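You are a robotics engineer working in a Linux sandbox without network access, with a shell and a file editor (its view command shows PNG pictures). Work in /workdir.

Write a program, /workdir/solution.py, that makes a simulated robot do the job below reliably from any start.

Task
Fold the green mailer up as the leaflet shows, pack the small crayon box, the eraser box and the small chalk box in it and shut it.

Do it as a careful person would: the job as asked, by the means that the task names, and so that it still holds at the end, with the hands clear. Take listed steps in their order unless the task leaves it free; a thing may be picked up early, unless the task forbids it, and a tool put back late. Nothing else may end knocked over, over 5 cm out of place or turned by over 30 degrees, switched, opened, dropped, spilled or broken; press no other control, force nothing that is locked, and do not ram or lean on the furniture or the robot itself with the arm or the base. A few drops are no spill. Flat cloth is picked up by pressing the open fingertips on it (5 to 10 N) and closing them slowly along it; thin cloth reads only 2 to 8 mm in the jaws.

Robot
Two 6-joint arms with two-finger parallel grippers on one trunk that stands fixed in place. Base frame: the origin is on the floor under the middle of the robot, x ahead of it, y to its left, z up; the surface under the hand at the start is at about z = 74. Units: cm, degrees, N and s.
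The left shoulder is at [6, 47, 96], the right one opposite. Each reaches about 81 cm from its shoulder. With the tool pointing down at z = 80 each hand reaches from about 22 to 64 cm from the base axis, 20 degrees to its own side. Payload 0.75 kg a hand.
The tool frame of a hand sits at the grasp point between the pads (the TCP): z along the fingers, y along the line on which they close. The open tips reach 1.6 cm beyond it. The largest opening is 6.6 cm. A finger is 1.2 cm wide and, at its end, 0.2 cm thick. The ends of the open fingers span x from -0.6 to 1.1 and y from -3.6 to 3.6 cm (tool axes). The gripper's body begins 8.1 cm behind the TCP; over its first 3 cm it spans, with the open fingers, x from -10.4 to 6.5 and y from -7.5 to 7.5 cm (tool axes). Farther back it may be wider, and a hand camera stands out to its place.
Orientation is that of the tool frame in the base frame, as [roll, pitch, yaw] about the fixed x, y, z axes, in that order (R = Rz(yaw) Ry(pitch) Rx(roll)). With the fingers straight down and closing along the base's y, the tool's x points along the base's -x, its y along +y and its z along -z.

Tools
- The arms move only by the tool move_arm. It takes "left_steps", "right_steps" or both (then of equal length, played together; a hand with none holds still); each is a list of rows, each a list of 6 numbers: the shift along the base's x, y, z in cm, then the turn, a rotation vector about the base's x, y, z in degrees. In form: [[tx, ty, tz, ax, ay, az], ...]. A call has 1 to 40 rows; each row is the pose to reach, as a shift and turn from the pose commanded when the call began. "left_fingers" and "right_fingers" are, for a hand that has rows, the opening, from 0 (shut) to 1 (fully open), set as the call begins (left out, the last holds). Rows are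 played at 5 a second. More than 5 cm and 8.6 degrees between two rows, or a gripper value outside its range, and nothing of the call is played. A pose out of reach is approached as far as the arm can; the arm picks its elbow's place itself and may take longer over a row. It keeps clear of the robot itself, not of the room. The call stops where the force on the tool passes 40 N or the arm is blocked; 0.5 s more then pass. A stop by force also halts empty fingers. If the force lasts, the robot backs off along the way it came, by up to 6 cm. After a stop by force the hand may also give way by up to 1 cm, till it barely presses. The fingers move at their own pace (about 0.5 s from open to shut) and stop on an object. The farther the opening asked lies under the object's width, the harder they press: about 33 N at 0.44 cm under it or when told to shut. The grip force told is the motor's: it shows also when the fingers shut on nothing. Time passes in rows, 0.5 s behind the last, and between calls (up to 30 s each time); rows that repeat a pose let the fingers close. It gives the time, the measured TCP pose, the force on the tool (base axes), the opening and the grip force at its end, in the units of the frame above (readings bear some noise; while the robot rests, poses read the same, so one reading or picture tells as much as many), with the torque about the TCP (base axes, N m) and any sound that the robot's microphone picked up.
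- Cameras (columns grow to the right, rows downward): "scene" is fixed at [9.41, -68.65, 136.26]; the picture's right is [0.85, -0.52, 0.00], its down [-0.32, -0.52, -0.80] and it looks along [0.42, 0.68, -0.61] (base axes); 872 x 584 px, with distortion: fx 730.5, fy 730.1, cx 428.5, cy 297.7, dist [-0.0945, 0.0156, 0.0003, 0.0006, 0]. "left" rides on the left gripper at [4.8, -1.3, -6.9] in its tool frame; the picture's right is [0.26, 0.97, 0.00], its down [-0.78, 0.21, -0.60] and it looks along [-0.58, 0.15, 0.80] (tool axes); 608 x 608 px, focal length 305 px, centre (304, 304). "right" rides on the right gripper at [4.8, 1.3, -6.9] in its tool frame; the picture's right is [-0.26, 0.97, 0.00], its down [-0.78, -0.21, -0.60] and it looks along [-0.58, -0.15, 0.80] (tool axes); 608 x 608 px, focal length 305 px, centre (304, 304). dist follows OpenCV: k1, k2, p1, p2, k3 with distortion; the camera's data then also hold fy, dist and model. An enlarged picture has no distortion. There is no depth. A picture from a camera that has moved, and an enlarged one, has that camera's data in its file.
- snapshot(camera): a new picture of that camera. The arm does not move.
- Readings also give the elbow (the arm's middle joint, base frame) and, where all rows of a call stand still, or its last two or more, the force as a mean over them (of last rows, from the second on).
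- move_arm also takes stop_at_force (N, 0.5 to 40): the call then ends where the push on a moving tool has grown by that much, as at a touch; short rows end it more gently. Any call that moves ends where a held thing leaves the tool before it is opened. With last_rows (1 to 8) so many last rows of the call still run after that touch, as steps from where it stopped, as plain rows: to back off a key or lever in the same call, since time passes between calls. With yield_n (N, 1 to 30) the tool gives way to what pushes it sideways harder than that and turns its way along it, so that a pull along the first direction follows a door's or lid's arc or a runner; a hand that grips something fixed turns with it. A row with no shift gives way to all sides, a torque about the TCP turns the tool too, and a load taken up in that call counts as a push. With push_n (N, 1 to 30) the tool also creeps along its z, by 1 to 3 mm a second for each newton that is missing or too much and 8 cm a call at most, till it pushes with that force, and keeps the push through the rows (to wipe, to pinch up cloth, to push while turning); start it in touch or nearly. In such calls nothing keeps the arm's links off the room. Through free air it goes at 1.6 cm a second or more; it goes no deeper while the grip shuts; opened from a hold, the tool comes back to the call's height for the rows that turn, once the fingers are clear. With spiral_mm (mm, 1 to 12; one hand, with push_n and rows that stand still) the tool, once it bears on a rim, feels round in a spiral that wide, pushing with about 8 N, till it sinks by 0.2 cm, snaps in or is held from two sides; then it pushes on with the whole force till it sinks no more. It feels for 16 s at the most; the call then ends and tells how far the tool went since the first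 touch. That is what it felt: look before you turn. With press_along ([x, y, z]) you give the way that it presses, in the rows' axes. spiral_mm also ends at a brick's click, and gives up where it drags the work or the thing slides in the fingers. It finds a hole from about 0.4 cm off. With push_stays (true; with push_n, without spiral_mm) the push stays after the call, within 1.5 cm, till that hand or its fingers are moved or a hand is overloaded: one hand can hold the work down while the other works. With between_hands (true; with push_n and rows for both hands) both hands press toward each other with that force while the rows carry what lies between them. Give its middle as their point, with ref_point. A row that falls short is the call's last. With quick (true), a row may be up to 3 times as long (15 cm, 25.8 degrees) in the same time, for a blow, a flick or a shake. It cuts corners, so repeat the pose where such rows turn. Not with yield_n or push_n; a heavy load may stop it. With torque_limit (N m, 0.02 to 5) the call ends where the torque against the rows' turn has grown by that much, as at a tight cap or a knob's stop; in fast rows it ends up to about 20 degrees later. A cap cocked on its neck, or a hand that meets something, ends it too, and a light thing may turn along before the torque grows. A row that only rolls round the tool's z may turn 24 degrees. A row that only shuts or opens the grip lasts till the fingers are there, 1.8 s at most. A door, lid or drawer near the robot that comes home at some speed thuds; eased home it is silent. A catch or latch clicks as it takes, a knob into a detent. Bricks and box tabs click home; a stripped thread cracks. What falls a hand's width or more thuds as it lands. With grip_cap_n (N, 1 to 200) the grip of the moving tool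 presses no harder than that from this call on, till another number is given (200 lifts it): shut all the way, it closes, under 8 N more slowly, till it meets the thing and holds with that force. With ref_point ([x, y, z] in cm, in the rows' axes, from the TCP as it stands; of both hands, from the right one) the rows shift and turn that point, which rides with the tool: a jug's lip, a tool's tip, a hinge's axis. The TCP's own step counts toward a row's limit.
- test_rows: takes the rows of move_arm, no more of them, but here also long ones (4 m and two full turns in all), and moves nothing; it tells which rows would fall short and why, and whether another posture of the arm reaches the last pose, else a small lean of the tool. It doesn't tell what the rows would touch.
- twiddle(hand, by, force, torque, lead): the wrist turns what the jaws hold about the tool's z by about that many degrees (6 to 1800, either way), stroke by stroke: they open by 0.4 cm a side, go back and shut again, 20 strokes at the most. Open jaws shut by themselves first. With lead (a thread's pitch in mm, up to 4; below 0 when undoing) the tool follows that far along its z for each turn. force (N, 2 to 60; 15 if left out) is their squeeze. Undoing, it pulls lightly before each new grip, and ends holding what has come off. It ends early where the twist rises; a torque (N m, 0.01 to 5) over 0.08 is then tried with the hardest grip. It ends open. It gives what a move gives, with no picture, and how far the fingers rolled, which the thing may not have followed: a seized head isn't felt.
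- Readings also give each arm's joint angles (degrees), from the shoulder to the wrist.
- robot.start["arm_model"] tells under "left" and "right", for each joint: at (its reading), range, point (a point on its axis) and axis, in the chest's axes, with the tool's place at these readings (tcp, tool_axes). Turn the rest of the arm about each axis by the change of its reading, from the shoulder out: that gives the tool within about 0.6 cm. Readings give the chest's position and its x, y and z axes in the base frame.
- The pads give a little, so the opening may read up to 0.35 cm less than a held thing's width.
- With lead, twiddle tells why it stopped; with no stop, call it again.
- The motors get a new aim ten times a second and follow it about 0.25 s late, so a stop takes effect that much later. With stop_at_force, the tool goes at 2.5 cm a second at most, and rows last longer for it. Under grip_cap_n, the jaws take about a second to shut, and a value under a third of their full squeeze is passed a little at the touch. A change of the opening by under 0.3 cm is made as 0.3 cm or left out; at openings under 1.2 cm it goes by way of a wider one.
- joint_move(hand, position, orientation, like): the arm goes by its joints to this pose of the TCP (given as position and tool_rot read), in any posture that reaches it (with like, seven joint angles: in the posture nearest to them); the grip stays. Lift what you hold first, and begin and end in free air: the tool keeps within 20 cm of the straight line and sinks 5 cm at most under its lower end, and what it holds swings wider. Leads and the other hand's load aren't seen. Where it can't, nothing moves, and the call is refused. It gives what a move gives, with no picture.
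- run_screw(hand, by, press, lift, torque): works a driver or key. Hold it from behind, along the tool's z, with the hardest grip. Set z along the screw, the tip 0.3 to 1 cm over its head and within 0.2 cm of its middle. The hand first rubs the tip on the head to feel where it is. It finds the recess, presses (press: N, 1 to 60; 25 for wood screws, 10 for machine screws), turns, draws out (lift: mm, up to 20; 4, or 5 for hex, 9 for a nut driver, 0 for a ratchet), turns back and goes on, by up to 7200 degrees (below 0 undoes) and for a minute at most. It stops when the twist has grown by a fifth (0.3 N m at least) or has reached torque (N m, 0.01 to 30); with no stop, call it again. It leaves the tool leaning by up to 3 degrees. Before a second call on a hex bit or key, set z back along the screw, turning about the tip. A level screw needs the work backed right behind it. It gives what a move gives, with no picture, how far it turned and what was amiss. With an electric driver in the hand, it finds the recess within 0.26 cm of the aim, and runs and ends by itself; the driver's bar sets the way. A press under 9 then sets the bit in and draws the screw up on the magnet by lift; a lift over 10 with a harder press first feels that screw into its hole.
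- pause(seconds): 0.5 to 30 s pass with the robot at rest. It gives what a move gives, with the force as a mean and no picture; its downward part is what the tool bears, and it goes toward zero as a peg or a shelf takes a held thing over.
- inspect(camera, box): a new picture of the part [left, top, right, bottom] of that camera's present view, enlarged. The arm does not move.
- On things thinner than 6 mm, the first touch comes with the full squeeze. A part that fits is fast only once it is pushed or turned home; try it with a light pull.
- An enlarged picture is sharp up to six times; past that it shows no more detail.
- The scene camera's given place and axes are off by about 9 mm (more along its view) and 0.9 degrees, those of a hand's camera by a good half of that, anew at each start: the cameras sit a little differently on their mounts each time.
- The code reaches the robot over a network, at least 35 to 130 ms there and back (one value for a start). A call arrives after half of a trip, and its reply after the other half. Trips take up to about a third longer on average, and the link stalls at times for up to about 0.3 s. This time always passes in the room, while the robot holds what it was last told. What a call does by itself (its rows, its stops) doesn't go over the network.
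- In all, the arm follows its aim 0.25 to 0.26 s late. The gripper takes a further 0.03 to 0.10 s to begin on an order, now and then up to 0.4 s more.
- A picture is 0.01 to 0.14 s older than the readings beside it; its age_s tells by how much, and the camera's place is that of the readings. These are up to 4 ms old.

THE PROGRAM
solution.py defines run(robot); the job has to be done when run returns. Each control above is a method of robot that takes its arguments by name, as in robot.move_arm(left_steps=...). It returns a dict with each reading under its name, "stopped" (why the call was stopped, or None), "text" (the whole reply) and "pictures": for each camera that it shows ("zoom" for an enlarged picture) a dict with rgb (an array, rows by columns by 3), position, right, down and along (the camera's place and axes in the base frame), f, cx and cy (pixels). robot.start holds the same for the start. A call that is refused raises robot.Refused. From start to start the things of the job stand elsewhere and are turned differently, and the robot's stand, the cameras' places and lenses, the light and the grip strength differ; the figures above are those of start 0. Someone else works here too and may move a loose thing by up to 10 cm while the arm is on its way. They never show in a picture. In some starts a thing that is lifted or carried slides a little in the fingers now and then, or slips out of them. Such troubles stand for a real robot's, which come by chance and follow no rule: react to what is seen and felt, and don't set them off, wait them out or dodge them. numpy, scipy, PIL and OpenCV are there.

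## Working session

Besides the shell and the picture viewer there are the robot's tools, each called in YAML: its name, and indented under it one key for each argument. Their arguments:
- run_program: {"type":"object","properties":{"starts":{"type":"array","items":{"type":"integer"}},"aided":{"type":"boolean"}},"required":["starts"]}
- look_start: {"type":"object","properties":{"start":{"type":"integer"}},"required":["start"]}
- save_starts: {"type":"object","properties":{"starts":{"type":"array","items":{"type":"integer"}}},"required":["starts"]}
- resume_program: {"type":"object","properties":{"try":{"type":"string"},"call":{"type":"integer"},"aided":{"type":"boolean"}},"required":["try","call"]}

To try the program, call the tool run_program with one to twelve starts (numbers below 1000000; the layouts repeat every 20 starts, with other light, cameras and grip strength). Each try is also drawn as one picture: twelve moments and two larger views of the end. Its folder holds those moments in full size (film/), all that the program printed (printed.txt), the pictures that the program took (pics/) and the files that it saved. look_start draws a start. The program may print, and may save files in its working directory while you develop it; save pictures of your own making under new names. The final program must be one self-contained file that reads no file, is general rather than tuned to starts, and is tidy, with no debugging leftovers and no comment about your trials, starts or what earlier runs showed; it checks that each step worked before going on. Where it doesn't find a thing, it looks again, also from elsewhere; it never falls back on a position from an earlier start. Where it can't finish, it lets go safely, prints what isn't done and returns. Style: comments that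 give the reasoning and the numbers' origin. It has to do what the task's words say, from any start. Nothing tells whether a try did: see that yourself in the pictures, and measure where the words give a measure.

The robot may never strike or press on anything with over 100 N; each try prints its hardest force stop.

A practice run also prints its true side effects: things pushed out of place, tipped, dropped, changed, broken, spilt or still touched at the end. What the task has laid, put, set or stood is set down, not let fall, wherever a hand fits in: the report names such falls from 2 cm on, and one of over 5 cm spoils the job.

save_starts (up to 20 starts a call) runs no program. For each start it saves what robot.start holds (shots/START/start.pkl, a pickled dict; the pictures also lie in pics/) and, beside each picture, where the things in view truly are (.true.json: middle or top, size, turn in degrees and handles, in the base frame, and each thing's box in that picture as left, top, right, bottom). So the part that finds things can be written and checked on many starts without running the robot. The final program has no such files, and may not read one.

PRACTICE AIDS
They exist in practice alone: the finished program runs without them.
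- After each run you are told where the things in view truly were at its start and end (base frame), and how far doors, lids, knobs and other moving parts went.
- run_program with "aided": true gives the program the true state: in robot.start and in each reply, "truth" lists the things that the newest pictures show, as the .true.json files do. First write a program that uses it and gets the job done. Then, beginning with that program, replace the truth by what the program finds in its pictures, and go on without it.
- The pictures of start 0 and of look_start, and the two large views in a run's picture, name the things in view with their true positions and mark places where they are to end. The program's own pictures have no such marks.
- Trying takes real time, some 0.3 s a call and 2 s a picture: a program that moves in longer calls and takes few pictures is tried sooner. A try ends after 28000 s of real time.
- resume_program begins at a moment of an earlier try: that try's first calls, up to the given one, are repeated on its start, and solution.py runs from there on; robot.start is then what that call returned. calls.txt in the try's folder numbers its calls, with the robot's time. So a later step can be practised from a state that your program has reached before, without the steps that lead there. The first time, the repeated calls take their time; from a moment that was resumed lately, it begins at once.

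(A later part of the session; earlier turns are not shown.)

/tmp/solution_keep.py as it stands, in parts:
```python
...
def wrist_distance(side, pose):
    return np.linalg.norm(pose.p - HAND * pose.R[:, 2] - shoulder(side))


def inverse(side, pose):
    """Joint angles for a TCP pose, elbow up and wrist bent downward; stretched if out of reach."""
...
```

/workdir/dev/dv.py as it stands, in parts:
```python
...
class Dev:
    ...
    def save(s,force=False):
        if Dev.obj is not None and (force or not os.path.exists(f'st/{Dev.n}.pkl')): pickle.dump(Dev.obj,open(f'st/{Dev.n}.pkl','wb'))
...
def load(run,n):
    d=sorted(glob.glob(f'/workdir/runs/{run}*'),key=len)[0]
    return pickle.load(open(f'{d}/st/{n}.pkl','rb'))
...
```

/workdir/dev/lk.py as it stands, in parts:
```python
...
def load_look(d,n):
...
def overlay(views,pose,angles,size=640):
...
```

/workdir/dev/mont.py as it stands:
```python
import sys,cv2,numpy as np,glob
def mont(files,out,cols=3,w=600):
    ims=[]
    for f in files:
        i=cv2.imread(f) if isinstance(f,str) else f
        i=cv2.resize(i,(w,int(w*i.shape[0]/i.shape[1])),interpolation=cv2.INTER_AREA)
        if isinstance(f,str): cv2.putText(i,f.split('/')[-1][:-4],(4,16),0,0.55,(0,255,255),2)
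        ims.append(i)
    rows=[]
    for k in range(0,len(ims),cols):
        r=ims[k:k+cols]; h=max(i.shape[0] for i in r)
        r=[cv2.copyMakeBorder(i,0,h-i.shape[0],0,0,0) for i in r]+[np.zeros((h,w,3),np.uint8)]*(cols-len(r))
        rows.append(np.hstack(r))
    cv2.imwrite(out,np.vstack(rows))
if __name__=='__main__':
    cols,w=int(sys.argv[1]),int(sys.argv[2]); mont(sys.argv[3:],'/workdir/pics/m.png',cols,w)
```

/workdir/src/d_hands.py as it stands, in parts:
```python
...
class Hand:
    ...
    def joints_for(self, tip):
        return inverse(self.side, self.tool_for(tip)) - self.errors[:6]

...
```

```bash
cd /workdir; cat dev/dv.py; sed -n 245,258p runs/104_start209/calls.txt; cat > /tmp/t.py <<'E'
from ex import *
for n in (246,247,248,249,250,251,252,253):
    try: w=load('104_start209',n)
    except Exception as e: print(n,'none'); continue
    w.__class__=Work
    h=w.hands['left']
    print(n,'at',w.at('left').p.round(1),'tip',w.tip('left').p.round(1),'q aim',h.joints_for(h.aim).round(1),'meas',h.joints.round(1),'cmd',inverse('left',h.command).round(1),'fr',round(h.friction,2),'wd',round(wrist_distance('left',h.command),1))
print(h.errors.round(1))
E
dev/py /tmp/t.py
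```

```text
"""dev harness: logging, state pickles for resume"""
import sys, pickle, os, builtins, time, glob
import numpy as np
sys.path.insert(0,'/workdir/src')
np.set_printoptions(precision=2,suppress=True,linewidth=220)
_f=None
def log(*a):
    global _f
    if _f is None: _f=open('log.txt','a')
    if a and a[0]=='STEP': Dev.obj.robot.save(True)
    print(f'[{Dev.n}]',*[f'{x:.2f}' if isinstance(x,(float,np.floating)) else x for x in a],file=_f,flush=True)
builtins.log=log
class Dev:
    spent={}; n=0; obj=None; truth=None; last=None
    def __init__(s,robot,n=0):
        s._r=robot; s.start=robot.start; s.Refused=robot.Refused; Dev.n=n; Dev.obj=None
        global _f; _f=None
        os.makedirs('st',exist_ok=True); Dev.truth=robot.start.get('truth'); Dev.last=robot.start
    def save(s,force=False):
        if Dev.obj is not None and (force or not os.path.exists(f'st/{Dev.n}.pkl')): pickle.dump(Dev.obj,open(f'st/{Dev.n}.pkl','wb'))
    def __reduce__(s): return (type(None),())
    def __getattr__(s,name):
        f=getattr(s._r,name)
        def g(**kw):
            t0=time.time(); r=f(**kw); Dev.n+=1; Dev.spent[name]=Dev.spent.get(name,np.zeros(2))+(1,time.time()-t0)
            if 'truth' in r: Dev.truth=r['truth']
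            if 'left_position' in r: Dev.last=r
            if r.get('stopped'): log('STOPPED',r['stopped'])
            for l in r.get('text','').split('\n'):
                if 'out of reach' in l or 'sound' in l or 'heard' in l: log('NOTE',l[:220])
            with open('texts.txt','a') as t: t.write(f'--- {Dev.n} {name} { {k:v for k,v in kw.items() if "steps" not in k} }\n{r.get("text")}\n')
            return r
        return g
def load(run,n):
    d=sorted(glob.glob(f'/workdir/runs/{run}*'),key=len)[0]
    return pickle.load(open(f'{d}/st/{n}.pkl','rb'))
def tangles():
    return ' '.join(f"{t['name'].replace('green mailer ','').replace('left','L').replace('right','R')}={t['now']}" for t in Dev.truth or [] if 'now' in t)
def tget(name):
    for t in Dev.truth or []:
        if t['name']==name: return t
245 395.6 s snapshot
246 395.7 s snapshot
247 399.4 s move_arm
248 403.0 s move_arm
249 408.8 s move_arm
250 412.8 s move_arm
251 416.7 s move_arm
252 419.5 s move_arm
253 425.3 s move_arm
254 428.7 s move_arm
255 430.5 s move_arm
256 430.6 s snapshot
257 430.8 s snapshot
258 433.5 s move_arm
246 at [-20.9  -0.4  13. ] tip [-20.9  -0.4  13. ] q aim [ 52.2  31.2  81.5  20.9  50.5 -53.5] meas [ 52.2  31.2  81.5  20.9  50.5 -53.5] cmd [ 51.8  30.5  80.6  21.   50.6 -53.9] fr 0.98 wd 49.8
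247 at [-12.5   7.3   1. ] tip [-12.5   7.3   1. ] q aim [ 44.8  70.4  40.7  53.4  58.4 -90.5] meas [ 44.8  70.4  40.7  53.4  58.4 -90.5] cmd [ 44.8  68.7  40.3  53.4  58.4 -90.5] fr 0.98 wd 58.7
248 at [-6.7  2.5  1.8] tip [-9.   5.6  0.9] q aim [ 57.7  57.1  67.3  65.   21.2 -80.6] meas [ 54.5  58.2  66.9  65.7  20.8 -81.6] cmd [ 58.1  56.4  66.4  64.9  21.2 -80.3] fr 0.98 wd 53.7
249 at [-6.3  1.8  2. ] tip [-8.9  5.6  1.2] q aim [ 58.6  56.8  67.5  64.7  20.6 -79.7] meas [ 54.9  57.6  67.6  66.5  19.7 -81.2] cmd [ 58.9  54.3  67.6  64.5  20.5 -79.4] fr 0.98 wd 53.4
250 at [-17.9   4.2   6. ] tip [-17.9   4.2   6. ] q aim [  42.7   48.5   75.7   62.    49.2 -102.2] meas [  42.7   48.5   75.7   62.    49.2 -102.2] cmd [  42.3   45.9   76.    61.8   49.3 -102.6] fr 1.02 wd 51.2
251 at [-11.9  -7.8   2.1] tip [-11.9  -7.8   2.1] q aim [ 66.   43.4  84.5  22.7  25.5 -37.6] meas [ 66.   43.4  84.5  22.7  25.5 -37.6] cmd [ 66.2  42.7  83.7  22.8  25.3 -37.5] fr 0.98 wd 48.9
252 at [-6.2 -2.8  2.5] tip [-8.1  0.   2.3] q aim [ 63.   59.3  51.4  21.4  45.5 -44. ] meas [ 60.2  59.3  51.5  20.9  45.7 -43.4] cmd [ 63.4  58.5  50.6  21.3  45.6 -43.7] fr 0.98 wd 57.1
253 at [-5.8 -3.5  2.5] tip [-7.6 -0.2  2.3] q aim [ 63.8  59.2  51.5  21.   45.2 -43. ] meas [ 60.7  59.4  51.5  20.6  44.7 -42.2] cmd [ 64.2  57.7  50.8  20.9  45.1 -42.7] fr 0.98 wd 57.0
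[-0.6  0.2 -0.2  0.6  1.  -1.5  0.2  0.1 -0.1 -0.4  0.1  0.1 -0.  -0.2 -0.9  0.1  0.2  0.2]
```

```bash
cd /workdir; awk '/^--- 24[7-9] /,/^--- 250 /' runs/104_start209/texts.txt | cut -c1-420 | head -60; grep -h "out of reach" runs/10[4]_*/log.txt runs/090_*/log.txt | cut -c1-200 | head -40
```

```text
--- 247 move_arm {'left_fingers': 0.0}
clock: 399.4
left_position: [42.08, -8.04, 76.35]
left_tool_rot: [-179.2, 48.5, 70.4]
left_force: [-7.3, 6.9, 2.8]
left_wrist_torque: [-0.05, 0.04, -0.06]
left_grip_width: 0.0
left_gripper_force: 25.7
left_joint angles: [44.8, 70.5, 0.0, 40.5, 53.3, 58.3, -90.4]
left_elbow: [27.49, 25.69, 100.4]
left hand out of reach, approached as far as the arm can: row 13 (row 13: joint 2 at its end (1 is at the shoulder); short by 0.3 cm and 0.0 degrees)
right_position: [27.32, -23.48, 78.49]
right_tool_rot: [171.6, -30.5, 92.2]
right_force: [-1.0, -3.3, 5.8]
right_wrist_torque: [0.01, -0.03, 0.02]
right_grip_width: 0.17
right_gripper_force: 32.8
right_joint angles: [35.5, 13.7, 0.0, 146.5, 104.2, 20.5, 24.9]
right_elbow: [16.49, -39.51, 123.68]
left joints allow a turn about the tool's z of: [80.0, -260.0]
chest position: [-0.02, 0.02, 95.98]
chest axes: [[1.0, 0.0, 0.0001], [0.0, 1.0, 0.0], [-0.0001, 0.0, 1.0]]
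--- 248 move_arm {}
clock: 403.0
left_position: [39.49, -11.16, 76.32]
left_tool_rot: [180.0, 48.9, 100.0]
left_force: [0.6, 11.6, 2.9]
left_wrist_torque: [-0.07, 0.07, -0.15]
left_grip_width: 0.0
left_gripper_force: 25.5
left_joint angles: [54.5, 58.3, 0.0, 66.8, 65.3, 20.9, -81.3]
left_elbow: [22.6, 23.7, 106.7]
right_position: [27.15, -23.35, 78.42]
right_tool_rot: [171.9, -30.5, 92.2]
right_force: [-4.1, -5.1, 12.2]
right_wrist_torque: [0.02, -0.03, -0.25]
right_grip_width: 0.19
right_gripper_force: 33.2
right_joint angles: [35.8, 13.9, 0.0, 146.5, 104.1, 20.6, 25.2]
right_elbow: [16.5, -39.4, 123.69]
left joints allow a turn about the tool's z of: [90.0, -250.0]
chest position: [-0.02, 0.03, 95.98]
chest axes: [[1.0, 0.0, 0.0002], [0.0, 1.0, -0.0002], [-0.0002, 0.0002, 1.0]]
--- 249 move_arm {}
clock: 408.8
left_position: [39.41, -11.25, 76.6]
left_tool_rot: [-179.6, 49.2, 101.5]
left_force: [7.9, 4.0, -1.9]
left_mean force: [8.91, 3.15, -2.76]
left_wrist_torque: [-0.05, 0.07, -0.08]
left_grip_width: 0.0
left_gripper_force: 25.7
left_joint angles: [54.9, 57.8, 0.0, 67.4, 66.3, 19.8, -81.1]
left_elbow: [22.41, 23.59, 106.92]
right_position: [27.13, -23.39, 78.39]
right_tool_rot: [172.0, -30.5, 92.0]
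right_force: [-3.7, -6.1, 12.4]
right_mean force: [-4.57, -5.9, 10.85]
right_wrist_torque: [0.16, 0.0, -0.25]
right_grip_width: 0.21
[195] NOTE left hand out of reach, approached as far as the arm can: row 13 (row 13: joint 2 at its end (1 is at the shoulder); short by 0.4 cm and 0.0 degrees)
[200] NOTE left hand out of reach, approached as far as the arm can: row 12 (row 12: joint 2 at its end (1 is at the shoulder); short by 0.9 cm and 0.0 degrees)
[247] NOTE left hand out of reach, approached as far as the arm can: row 13 (row 13: joint 2 at its end (1 is at the shoulder); short by 0.3 cm and 0.0 degrees)
[232] NOTE left hand out of reach, approached as far as the arm can: row 13 (row 13: joint 2 at its end (1 is at the shoulder); short by 0.4 cm and 0.0 degrees)
[368] NOTE right hand out of reach, approached as far as the arm can: row 39 (row 39: joint 6 at its end (1 is at the shoulder); short by 3.5 cm and 1.0 degrees)
[368] TROUBLE a pose is out of reach
[370] NOTE right hand out of reach, approached as far as the arm can: row 3 (row 3: joint 6 at its end (1 is at the shoulder); short by 2.0 cm and 1.0 degrees)
[370] TROUBLE a pose is out of reach
[375] NOTE right hand out of reach, approached as far as the arm can: row 3 (row 3: joint 6 at its end (1 is at the shoulder); short by 0.7 cm and 0.0 degrees)
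[376] NOTE right hand out of reach, approached as far as the arm can: row 5 (row 5: joint 6 at its end (1 is at the shoulder); short by 0.4 cm and 0.0 degrees)
[181] NOTE left hand out of reach, approached as far as the arm can: row 13 (row 13: joint 2 at its end (1 is at the shoulder); short by 0.4 cm and 0.0 degrees)
[195] NOTE left hand out of reach, approached as far as the arm can: row 12 (row 12: joint 2 at its end (1 is at the shoulder); short by 0.7 cm and 0.0 degrees)
[207] NOTE left hand out of reach, approached as far as the arm can: row 12 (row 12: joint 2 at its end (1 is at the shoulder); short by 0.9 cm and 0.0 degrees)
[247] NOTE left hand out of reach, approached as far as the arm can: row 12 (row 12: joint 2 at its end (1 is at the shoulder); short by 0.9 cm and 0.0 degrees)
[212] NOTE left hand out of reach, approached as far as the arm can: row 12 (row 12: joint 2 at its end (1 is at the shoulder); short by 0.4 cm and 0.0 degrees)
[230] NOTE left hand out of reach, approached as far as the arm can: row 12 (row 12: joint 2 at its end (1 is at the shoulder); short by 0.7 cm and 0.0 degrees)
[209] NOTE left hand out of reach, approached as far as the arm can: row 11 (row 11: joint 2 at its end (1 is at the shoulder); short by 0.7 cm and 0.0 degrees)
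[533] NOTE left hand out of reach, approached as far as the arm can: row 18 (row 18: joint 2 at its end (1 is at the shoulder); short by 2.3 cm and 0.0 degrees)
[533] TROUBLE a pose is out of reach
[541] NOTE left hand out of reach, approached as far as the arm can: row 18 (row 18: joint 2 at its end (1 is at the shoulder); short by 2.5 cm and 0.0 degrees)
[541] TROUBLE a pose is out of reach
[549] NOTE left hand out of reach, approached as far as the arm can: row 18 (row 18: joint 2 at its end (1 is at the shoulder); short by 2.4 cm and 0.0 degrees)
[549] TROUBLE a pose is out of reach
[557] NOTE left hand out of reach, approached as far as the arm can: row 18 (row 18: joint 2 at its end (1 is at the shoulder); short by 2.4 cm and 0.0 degrees)
[557] TROUBLE a pose is out of reach
[565] NOTE left hand out of reach, approached as far as the arm can: row 18 (row 18: joint 2 at its end (1 is at the shoulder); short by 1.9 cm and 0.0 degrees)
[565] TROUBLE a pose is out of reach
[182] NOTE left hand out of reach, approached as far as the arm can: row 11 (row 11: joint 2 at its end (1 is at the shoulder); short by 0.5 cm and 0.0 degrees)
[195] NOTE left hand out of reach, approached as far as the arm can: row 13 (row 13: joint 2 at its end (1 is at the shoulder); short by 0.4 cm and 0.0 degrees)
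```

```bash
cd /workdir; ls runs/104_start210/pics | grep -E "^2(1[6-9])" ; ls runs/104_start209/pics | grep -E "^25[5-8]"; python3 dev/mont.py 3 560 runs/104_start210/pics/218_scene.png runs/104_start210/pics/219_right.png runs/104_start209/pics/257_left.png runs/104_start211/pics/291_scene.png runs/104_start211/pics/292_right.png runs/104_start209/pics/283_right.png
```

```text
[ WARN:0@0.010] global loadsave.cpp:275 findDecoder imread_('runs/104_start210/pics/218_scene.png'): can't open/read file: check file path/integrity
Traceback (most recent call last):
  File "/workdir/dev/mont.py", line 16, in <module>
    cols,w=int(sys.argv[1]),int(sys.argv[2]); mont(sys.argv[3:],'/workdir/pics/m.png',cols,w)
                                              ~~~~^^^^^^^^^^^^^^^^^^^^^^^^^^^^^^^^^^^^^^^^^^^
  File "/workdir/dev/mont.py", line 6, in mont
    i=cv2.resize(i,(w,int(w*i.shape[0]/i.shape[1])),interpolation=cv2.INTER_AREA)
                            ^^^^^^^
AttributeError: 'NoneType' object has no attribute 'shape'
```

View /workdir/pics/m.png

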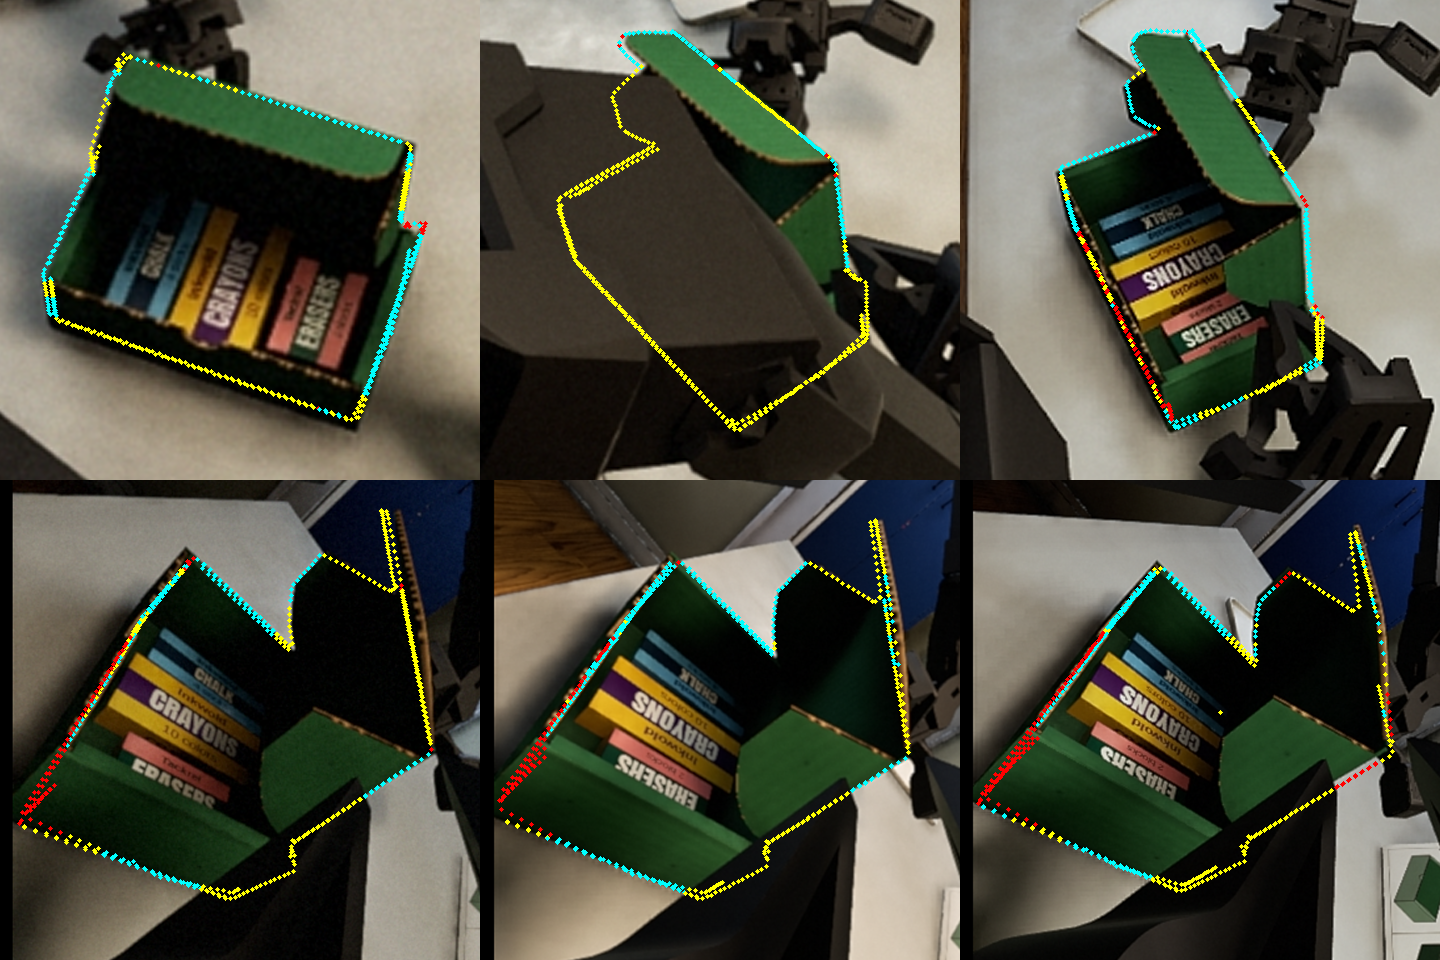

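```bash
cd /workdir; for s in 209 210 211; do ls runs/104_start$s/pics | grep png | tr '\n' ' ' | cut -c1-2500; echo; done; df -h /workdir | tail -1; cat dev/lk.py dev/pic.py
```

```text
000_left.png 000_right.png 000_scene.png 002_scene.png 004_right.png 007_right.png 009_right.png 012_right.png 014_right.png 017_right.png 019_right.png 022_right.png 026_left.png 028_left.png 031_left.png 033_left.png 036_left.png 038_left.png 041_left.png 043_left.png 046_scene.png 049_scene.png 050_left.png 051_right.png 058_scene.png 059_left.png 060_right.png 062_scene.png 063_left.png 064_right.png 071_scene.png 072_left.png 073_right.png 075_scene.png 076_left.png 077_right.png 084_scene.png 085_left.png 086_right.png 088_scene.png 089_left.png 090_right.png 097_scene.png 098_left.png 099_right.png 103_scene.png 104_left.png 105_right.png 118_scene.png 119_left.png 120_right.png 122_scene.png 123_left.png 124_right.png 131_scene.png 132_left.png 133_right.png 136_scene.png 137_left.png 138_right.png 153_scene.png 154_left.png 155_right.png 170_scene.png 171_left.png 172_right.png 174_scene.png 175_left.png 176_right.png 182_scene.png 183_left.png 184_right.png 187_scene.png 188_left.png 189_right.png 203_scene.png 204_left.png 205_right.png 213_scene.png 214_left.png 215_right.png 218_scene.png 219_left.png 220_right.png 235_scene.png 236_left.png 237_right.png 248_scene.png 249_left.png 250_right.png 260_scene.png 261_left.png 262_right.png 264_scene.png 265_left.png 266_right.png 272_scene.png 273_left.png 284_scene.png 285_left.png 291_scene.png 292_left.png 293_right.png 299_scene.png 300_right.png 311_scene.png 312_right.png 318_scene.png 319_left.png 320_right.png 326_scene.png 327_right.png 335_scene.png 336_right.png 338_scene.png 339_right.png 349_scene.png 350_right.png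 358_scene.png 359_left.png 360_right.png 365_scene.png 366_left.png 374_scene.png 375_left.png 377_scene.png 378_left.png 386_scene.png 387_left.png 389_scene.png 390_left.png 398_scene.png 399_left.png 401_scene.png 402_left.png 410_scene.png 411_left.png 414_scene.png 416_scene.png 417_left.png 418_right.png 420_scene.png 421_left.png 422_right.png 427_scene.png 428_left.png 436_scene.png 437_left.png 439_scene.png 440_left.png 448_scene.png 449_left.png 451_scene.png 452_left.png 460_scene.png 461_left.png 463_scene.png 464_left.png 472_scene.png 473_left.png 476_scene.png 478_scene.png 479_left.png 480_right.png 482_scene.png 483_left.png 484_right.png 489_scene.png 490_left.png 498_scene.png 499_left.png 501_scene.png 502_left.png 510_scene.png 511_left.png 513_scene.png 514_left.png 522_scene.png 523_left.png 525_scene.png 526_left.png 534_scene.png 535_left.png 538_s

000_left.png 000_right.png 000_scene.png 002_scene.png 004_left.png 008_right.png 012_right.png 015_right.png 017_right.png 020_right.png 022_right.png 025_right.png 027_right.png 030_right.png 034_left.png 036_left.png 039_left.png 041_left.png 044_left.png 046_left.png 049_left.png 051_left.png 054_scene.png 057_scene.png 058_left.png 059_right.png 066_scene.png 067_left.png 068_right.png 072_scene.png 073_left.png 074_right.png 090_scene.png 091_left.png 092_right.png 108_scene.png 109_left.png 110_right.png 125_scene.png 126_left.png 127_right.png 135_scene.png 136_left.png 137_right.png 140_scene.png 141_left.png 142_right.png 158_scene.png 159_left.png 160_right.png 172_scene.png 173_left.png 174_right.png 186_scene.png 187_left.png 188_right.png 198_scene.png 199_left.png 200_right.png 202_scene.png 203_left.png 204_right.png 210_scene.png 211_left.png 222_scene.png 223_left.png 230_scene.png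 231_left.png 232_right.png 238_scene.png 239_right.png 250_scene.png 251_right.png 257_scene.png 258_left.png 259_right.png 265_scene.png 266_right.png 274_scene.png 275_right.png 277_scene.png 278_right.png 286_scene.png 287_right.png 289_scene.png 290_right.png 298_scene.png 299_right.png 301_scene.png 302_right.png 310_scene.png 311_right.png 314_scene.png 316_scene.png 317_left.png 318_right.png 320_scene.png 321_left.png 322_right.png 328_scene.png 329_right.png 337_scene.png 338_right.png 340_scene.png 341_right.png 349_scene.png 350_right.png 352_scene.png 353_right.png 361_scene.png 362_right.png 364_scene.png 365_right.png 373_scene.png 374_right.png 377_scene.png 379_scene.png 380_left.png 381_right.png 383_scene.png 384_left.png 385_right.png 391_scene.png 392_right.png 400_scene.png 401_right.png 403_scene.png 404_right.png 412_scene.png 413_right.png 415_scene.png 416_right.png 424_scene.png 425_right.png 427_scene.png 428_right.png 436_scene.png 437_right.png 440_scene.png 442_scene.png 443_left.png 444_right.png 446_scene.png 447_left.png 448_right.png 454_scene.png 455_right.png 463_scene.png 464_right.png 466_scene.png 467_right.png 475_scene.png 476_right.png 478_scene.png 479_right.png 487_scene.png 488_right.png 490_scene.png 491_right.png 499_scene.png 500_right.png 503_scene.png 505_scene.png 506_left.png 507_right.png 509_scene.png 510_left.png 511_right.png 517_scene.png 518_right.png 526_scene.png 527_right.png 529_scene.png 530_right.png 538_scene.png 539_right.png 541_scene.png 542_right.png 550_scene.png 551_right.png 553_scene.png 5

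000_left.png 000_right.png 000_scene.png 002_scene.png 004_right.png 007_right.png 009_right.png 012_right.png 014_right.png 017_right.png 019_right.png 022_right.png 026_left.png 028_left.png 031_left.png 033_left.png 036_left.png 038_left.png 041_left.png 043_left.png 046_scene.png 049_scene.png 050_left.png 051_right.png 058_scene.png 059_left.png 060_right.png 062_scene.png 063_left.png 064_right.png 071_scene.png 072_left.png 073_right.png 075_scene.png 076_left.png 077_right.png 084_scene.png 085_left.png 086_right.png 090_scene.png 091_left.png 092_right.png 106_scene.png 107_left.png 108_right.png 125_scene.png 126_left.png 127_right.png 129_scene.png 130_left.png 131_right.png 138_scene.png 139_left.png 140_right.png 143_scene.png 144_left.png 145_right.png 160_scene.png 161_left.png 162_right.png 177_scene.png 178_left.png 179_right.png 187_scene.png 188_left.png 189_right.png 192_scene.png 193_left.png 194_right.png 205_scene.png 206_left.png 207_right.png 222_scene.png 223_left.png 224_right.png 235_scene.png 236_left.png 237_right.png 247_scene.png 248_left.png 249_right.png 251_scene.png 252_left.png 253_right.png 259_scene.png 260_left.png 271_scene.png 272_left.png 278_scene.png 279_left.png 280_right.png 286_scene.png 287_right.png 298_scene.png 299_right.png 305_scene.png 306_left.png 307_right.png 313_scene.png 314_right.png 322_scene.png 323_right.png 326_scene.png 328_scene.png 329_left.png 330_right.png 332_scene.png 333_left.png 334_right.png 340_scene.png 341_right.png 344_scene.png 346_scene.png 347_left.png 348_right.png 350_scene.png 351_left.png 352_right.png 358_scene.png 359_right.png 362_scene.png 364_scene.png 365_left.png 366_right.png 368_scene.png 369_left.png 370_right.png 376_scene.png 377_right.png 380_scene.png 382_scene.png 383_left.png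 384_right.png 386_scene.png 387_left.png 388_right.png 394_scene.png 395_right.png 408_zoom.png 

/dev/vda        252G   13G   69G  16% /
"""replay a look: lk.py run start n -> overlay; green=found, red=against"""
from ex import *
import json
from PIL import Image
def picture(d,cam,k):
    """k-th picture taken (by call number)"""
    names=sorted(glob.glob(f'{d}/pics/*_{cam}.png'),key=lambda s:int(os.path.basename(s).split('_')[0]))
    return names
def load_look(d,n):
    L=pickle.load(open(f'{d}/looks/{n}.pkl','rb'))
    calls=[l.split() for l in open(f'{d}/texts.txt') if l.startswith('--- ')]
    snaps=[int(c[1]) for c in calls if c[2] in('snapshot','inspect')]
    files=sorted([f for f in glob.glob(f'{d}/pics/*.png') if not os.path.basename(f).startswith('000_')],key=lambda s:int(os.path.basename(s).split('_')[0]))[-len(snaps):]
    views=[]
    for k,(cam,pose) in L['cams']:
        f=files[snaps.index(k)]; assert cam in f,(f,cam)
        p=json.load(open(f[:-3]+'json')); p['rgb']=np.array(Image.open(f).convert('RGB'))
        v=View(p); v.pose=pose; v.file=f; v.camera=cam; views.append(v)
    return L,views
def overlay(views,pose,angles,size=640):
    poses={n:pose@p for n,p in folded(angles).items()}; out=[]
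    for v in views:
        panel,P,uv,normal,behind=contour(v,poses); off,found=seek_outline(v,uv,normal,3)
        wrong=(sample(v.vote,uv-4*normal)<0)|(sample(v.vote,uv+4*normal)>0)
        c=uv.mean(0); h=max(60,np.abs(uv-c).max()+15); k=size/(2*h)
        M=np.array([[k,0,size/2-k*c[0]],[0,k,size/2-k*c[1]]]); im=cv2.warpAffine(v.rgb,M,(size,size),flags=cv2.INTER_CUBIC)
        for (u,w),f,b,x in zip(uv@M[:,:2].T+M[:,2],found,np.isinf(behind),wrong):
            if b: cv2.circle(im,(int(u),int(w)),2,(0,255,255) if f else (255,0,0) if x else (255,255,0),-1)
        out.append(im)
    return out
if __name__=='__main__':
    d=glob.glob(f'/workdir/runs/{sys.argv[1]}_start{sys.argv[2]}')[0]; ims=[]
    for n in sys.argv[3:]:
        L,views=load_look(d,int(n)); ims+=overlay(views,*L['fit'],size=480)
    while len(ims)%3: ims.append(ims[0]*0)
    Image.fromarray(np.vstack([np.hstack(ims[i:i+3]) for i in range(0,len(ims),3)])).save('/workdir/pics/m.png')
import glob,os
def pic(d,call):
    """file of the last picture taken at or before this call"""
    calls=[l.split() for l in open(f'{d}/texts.txt') if l.startswith('--- ')]
    snaps=[int(c[1]) for c in calls if c[2] in('snapshot','inspect')]
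    files=sorted([f for f in glob.glob(f'{d}/pics/*.png') if not os.path.basename(f).startswith('000_')],key=lambda s:int(os.path.basename(s).split('_')[0]))[-len(snaps):]
    return [f for s,f in zip(snaps,files) if s<=call][-1]
if __name__=='__main__':
    import sys
    for a in sys.argv[2:]: print(pic(sys.argv[1],int(a)))
```

```bash
cd /workdir; cat > /tmp/t.py <<'E'
from lk import *
ims=[]
for s,n in ((210,219),(209,257),(211,292)):
    L,views=load_look(f'/workdir/runs/104_start{s}',n); ims.append(overlay(views,*L['fit'],size=520))
Image.fromarray(np.hstack([np.vstack(i) for i in ims])).save('/workdir/pics/m.png')
E
dev/py /tmp/t.py
```

```text
(no output)
```

View /workdir/pics/m.png

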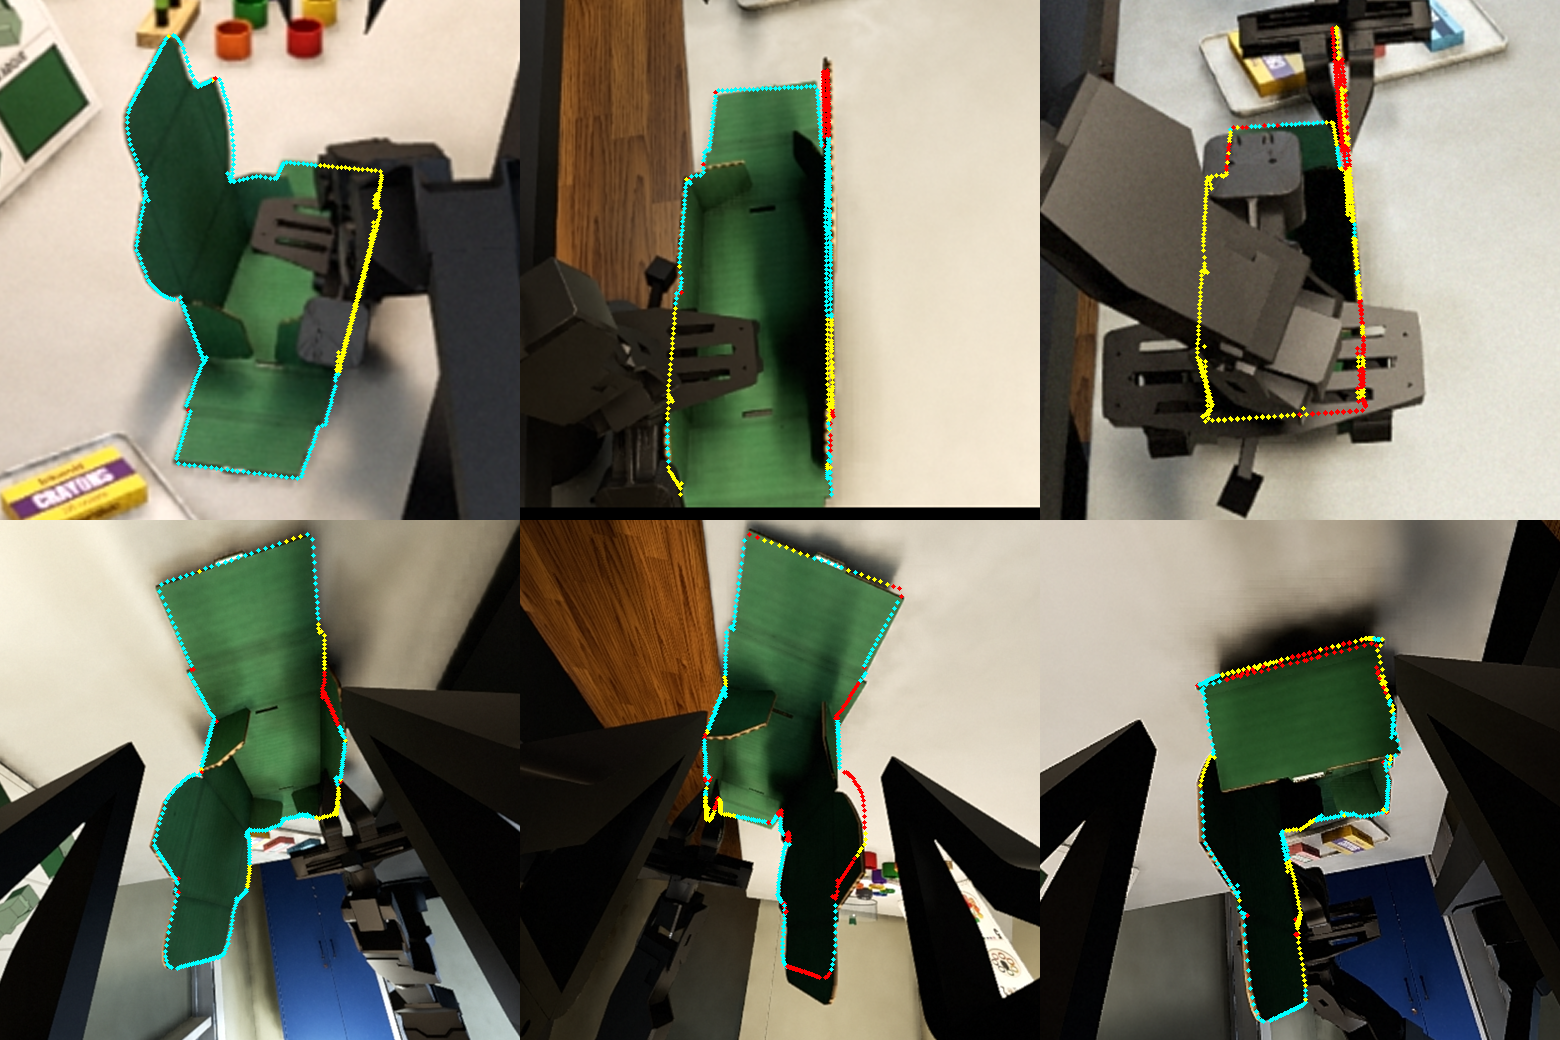

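```bash
cd /workdir; cat src/b_mailer.py | sed -n 1,100p; ls runs | sed 's/_start.*//' | uniq -c | tail -50 | tr '\n' ' '; ls -d runs/*/looks | wc -l
```

```text
from a_geometry import *

# ----------------------------------------------------------------------------------------------
# The mailer: rigid panels on creases
# ----------------------------------------------------------------------------------------------
# The die cut was measured on rectified pictures of the flat blank. Mailer axes: origin in the
# middle of the bottom, x to the right, y toward the lid, z up. L and R are the sides x < 0, x > 0.

CARD = 0.28


def die_cut():
    panels = {}

    def add(name, parent, pivot, axis, outline):
        a = np.array(outline, float)
        if np.sum(a[:, 0] * np.roll(a[:, 1], -1) - a[:, 1] * np.roll(a[:, 0], -1)) < 0:
            a = a[::-1]
        panels[name] = dict(parent=parent, pivot=vec(*pivot, 0), axis=vec(*axis, 0), outline=a)

    def both(half):
        return half + [(-x, y) for x, y in half[::-1] if x]

    add("bottom", None, (0, 0), (1, 0), both([(9.3, -5.15), (9.3, 5.15)]))
    add("front", "bottom", (0, -5.15), (-1, 0),
        both([(0, -9.78), (0.6, -9.93), (1.0, -10.35), (1.12, -10.84), (9.0, -10.84), (9.0, -5.15)]))
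    add("back", "bottom", (0, 5.15), (1, 0), both([(9.0, 5.15), (9.0, 10.96)]))
    add("lid", "back", (0, 10.96), (1, 0), both([(8.26, 10.96), (8.26, 20.93)]))
    add("tuck", "lid", (0, 20.93), (1, 0),
        both([(7.78, 20.93), (7.78, 23.9), (7.62, 24.7), (7.2, 25.38), (6.48, 25.9), (5.65, 26.07)]))
    ear = [(9.0, 5.47), (13.33, 5.47), (13.73, 5.9), (13.73, 9.08), (11.27, 10.52), (9.0, 10.66)]
    wing = [(8.26, 11.24), (9.0, 11.33), (9.82, 11.67), (10.56, 12.18), (11.51, 13.11), (12.56, 14.51),
            (13.14, 15.47), (13.14, 18.5), (8.26, 20.25)]
    for end, s in (("L", -1), ("R", 1)):
        for name, parent, outline in (
                ("earF", "front", [(x, -y) for x, y in ear]),
                ("earB", "back", ear),
                ("outer", "bottom", [(9.3, -5.15), (10, -5.27), (15.14, -5.27), (15.14, 5.27), (10, 5.27), (9.3, 5.15)]),
                ("top", "outer" + end, [(15.14, -4.85), (15.81, -4.83), (15.81, 4.83), (15.14, 4.85)]),
                ("inner", "top" + end, [(15.81, -4.83), (21.35, -4.54), (21.35, 4.54), (15.81, 4.83)]),
                ("wing", "lid", wing)):
            add(name + end, parent, (s * outline[0][0], 0), (0, -s), [(s * x, y) for x, y in outline])
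    return panels


PANELS = die_cut()
NAMES = list(PANELS)


def folded(angles):
    """For each panel, the pose that takes its flat coordinates to the mailer's at these crease angles."""
    poses = {}
    for name, panel in PANELS.items():
        R = rot(panel["axis"] * angles.get(name, 0.0))
        turn = Pose(panel["pivot"] - R @ panel["pivot"], R)
        poses[name] = poses[panel["parent"]] @ turn if panel["parent"] else turn
    return poses


def within(outline, xy):
    x, y = xy[:, :1], xy[:, 1:2]
    a, b = outline, np.roll(outline, -1, 0)
    crossing = (b[:, 0] - a[:, 0]) * (y - a[:, 1]) / (b[:, 1] - a[:, 1] + 1e-12) + a[:, 0]
    return (((a[:, 1] > y) != (b[:, 1] > y)) & (x < crossing)).sum(1) % 2 == 1


def ray_hits(poses, eye, rays):
    """How far along each ray (1 = its end) each panel is met; inf where it is missed."""
    hits = np.full((len(rays), len(NAMES)), np.inf)
    for i, name in enumerate(NAMES):
        o, d = poses[name].inv()(eye), rays @ poses[name].R
        s = -o[2] / np.where(np.abs(d[:, 2]) < 1e-9, 1e-9, d[:, 2])
        met = (s > 0) & within(PANELS[name]["outline"], o[:2] + s[:, None] * d[:, :2])
        hits[met, i] = s[met]
    return hits


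def edge_samples(step):
    """Rows of (panel number, x, y, direction) along all panel edges."""
    rows = []
    for i, name in enumerate(NAMES):
        a = PANELS[name]["outline"]
        for p, q in zip(a, np.roll(a, -1, 0)):
            n = int(round(np.linalg.norm(q - p) / step))
            rows += [[i, *(p + (q - p) * (k + 0.5) / n), *unit(q - p)] for k in range(n)]
    return np.array(rows)


def carried_by():
    """[i, j] is true where crease j moves panel i."""
    table = np.zeros((len(NAMES), len(NAMES)), bool)
    for i, name in enumerate(NAMES):
        while PANELS[name]["parent"]:
            table[i, NAMES.index(name)] = True
            name = PANELS[name]["parent"]
    return table


EDGES = edge_samples(0.4)
CARRIED = carried_by()
      1 055       1 056       1 057       1 058       1 059       1 060       1 061       1 062       1 063       1 064       1 065       1 066       2 067       8 068       1 069       1 070       1 071       1 072       1 073      12 074       1 075       1 076      12 077       1 078       1 079       1 080      12 081       1 082       1 083       1 084       1 085       6 086      12 087      12 088      12 089       6 090       1 091       1 092       1 093       1 094       1 095       1 096       1 097       1 098       1 099       1 100       1 101       1 102       1 103      12 104 73
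```

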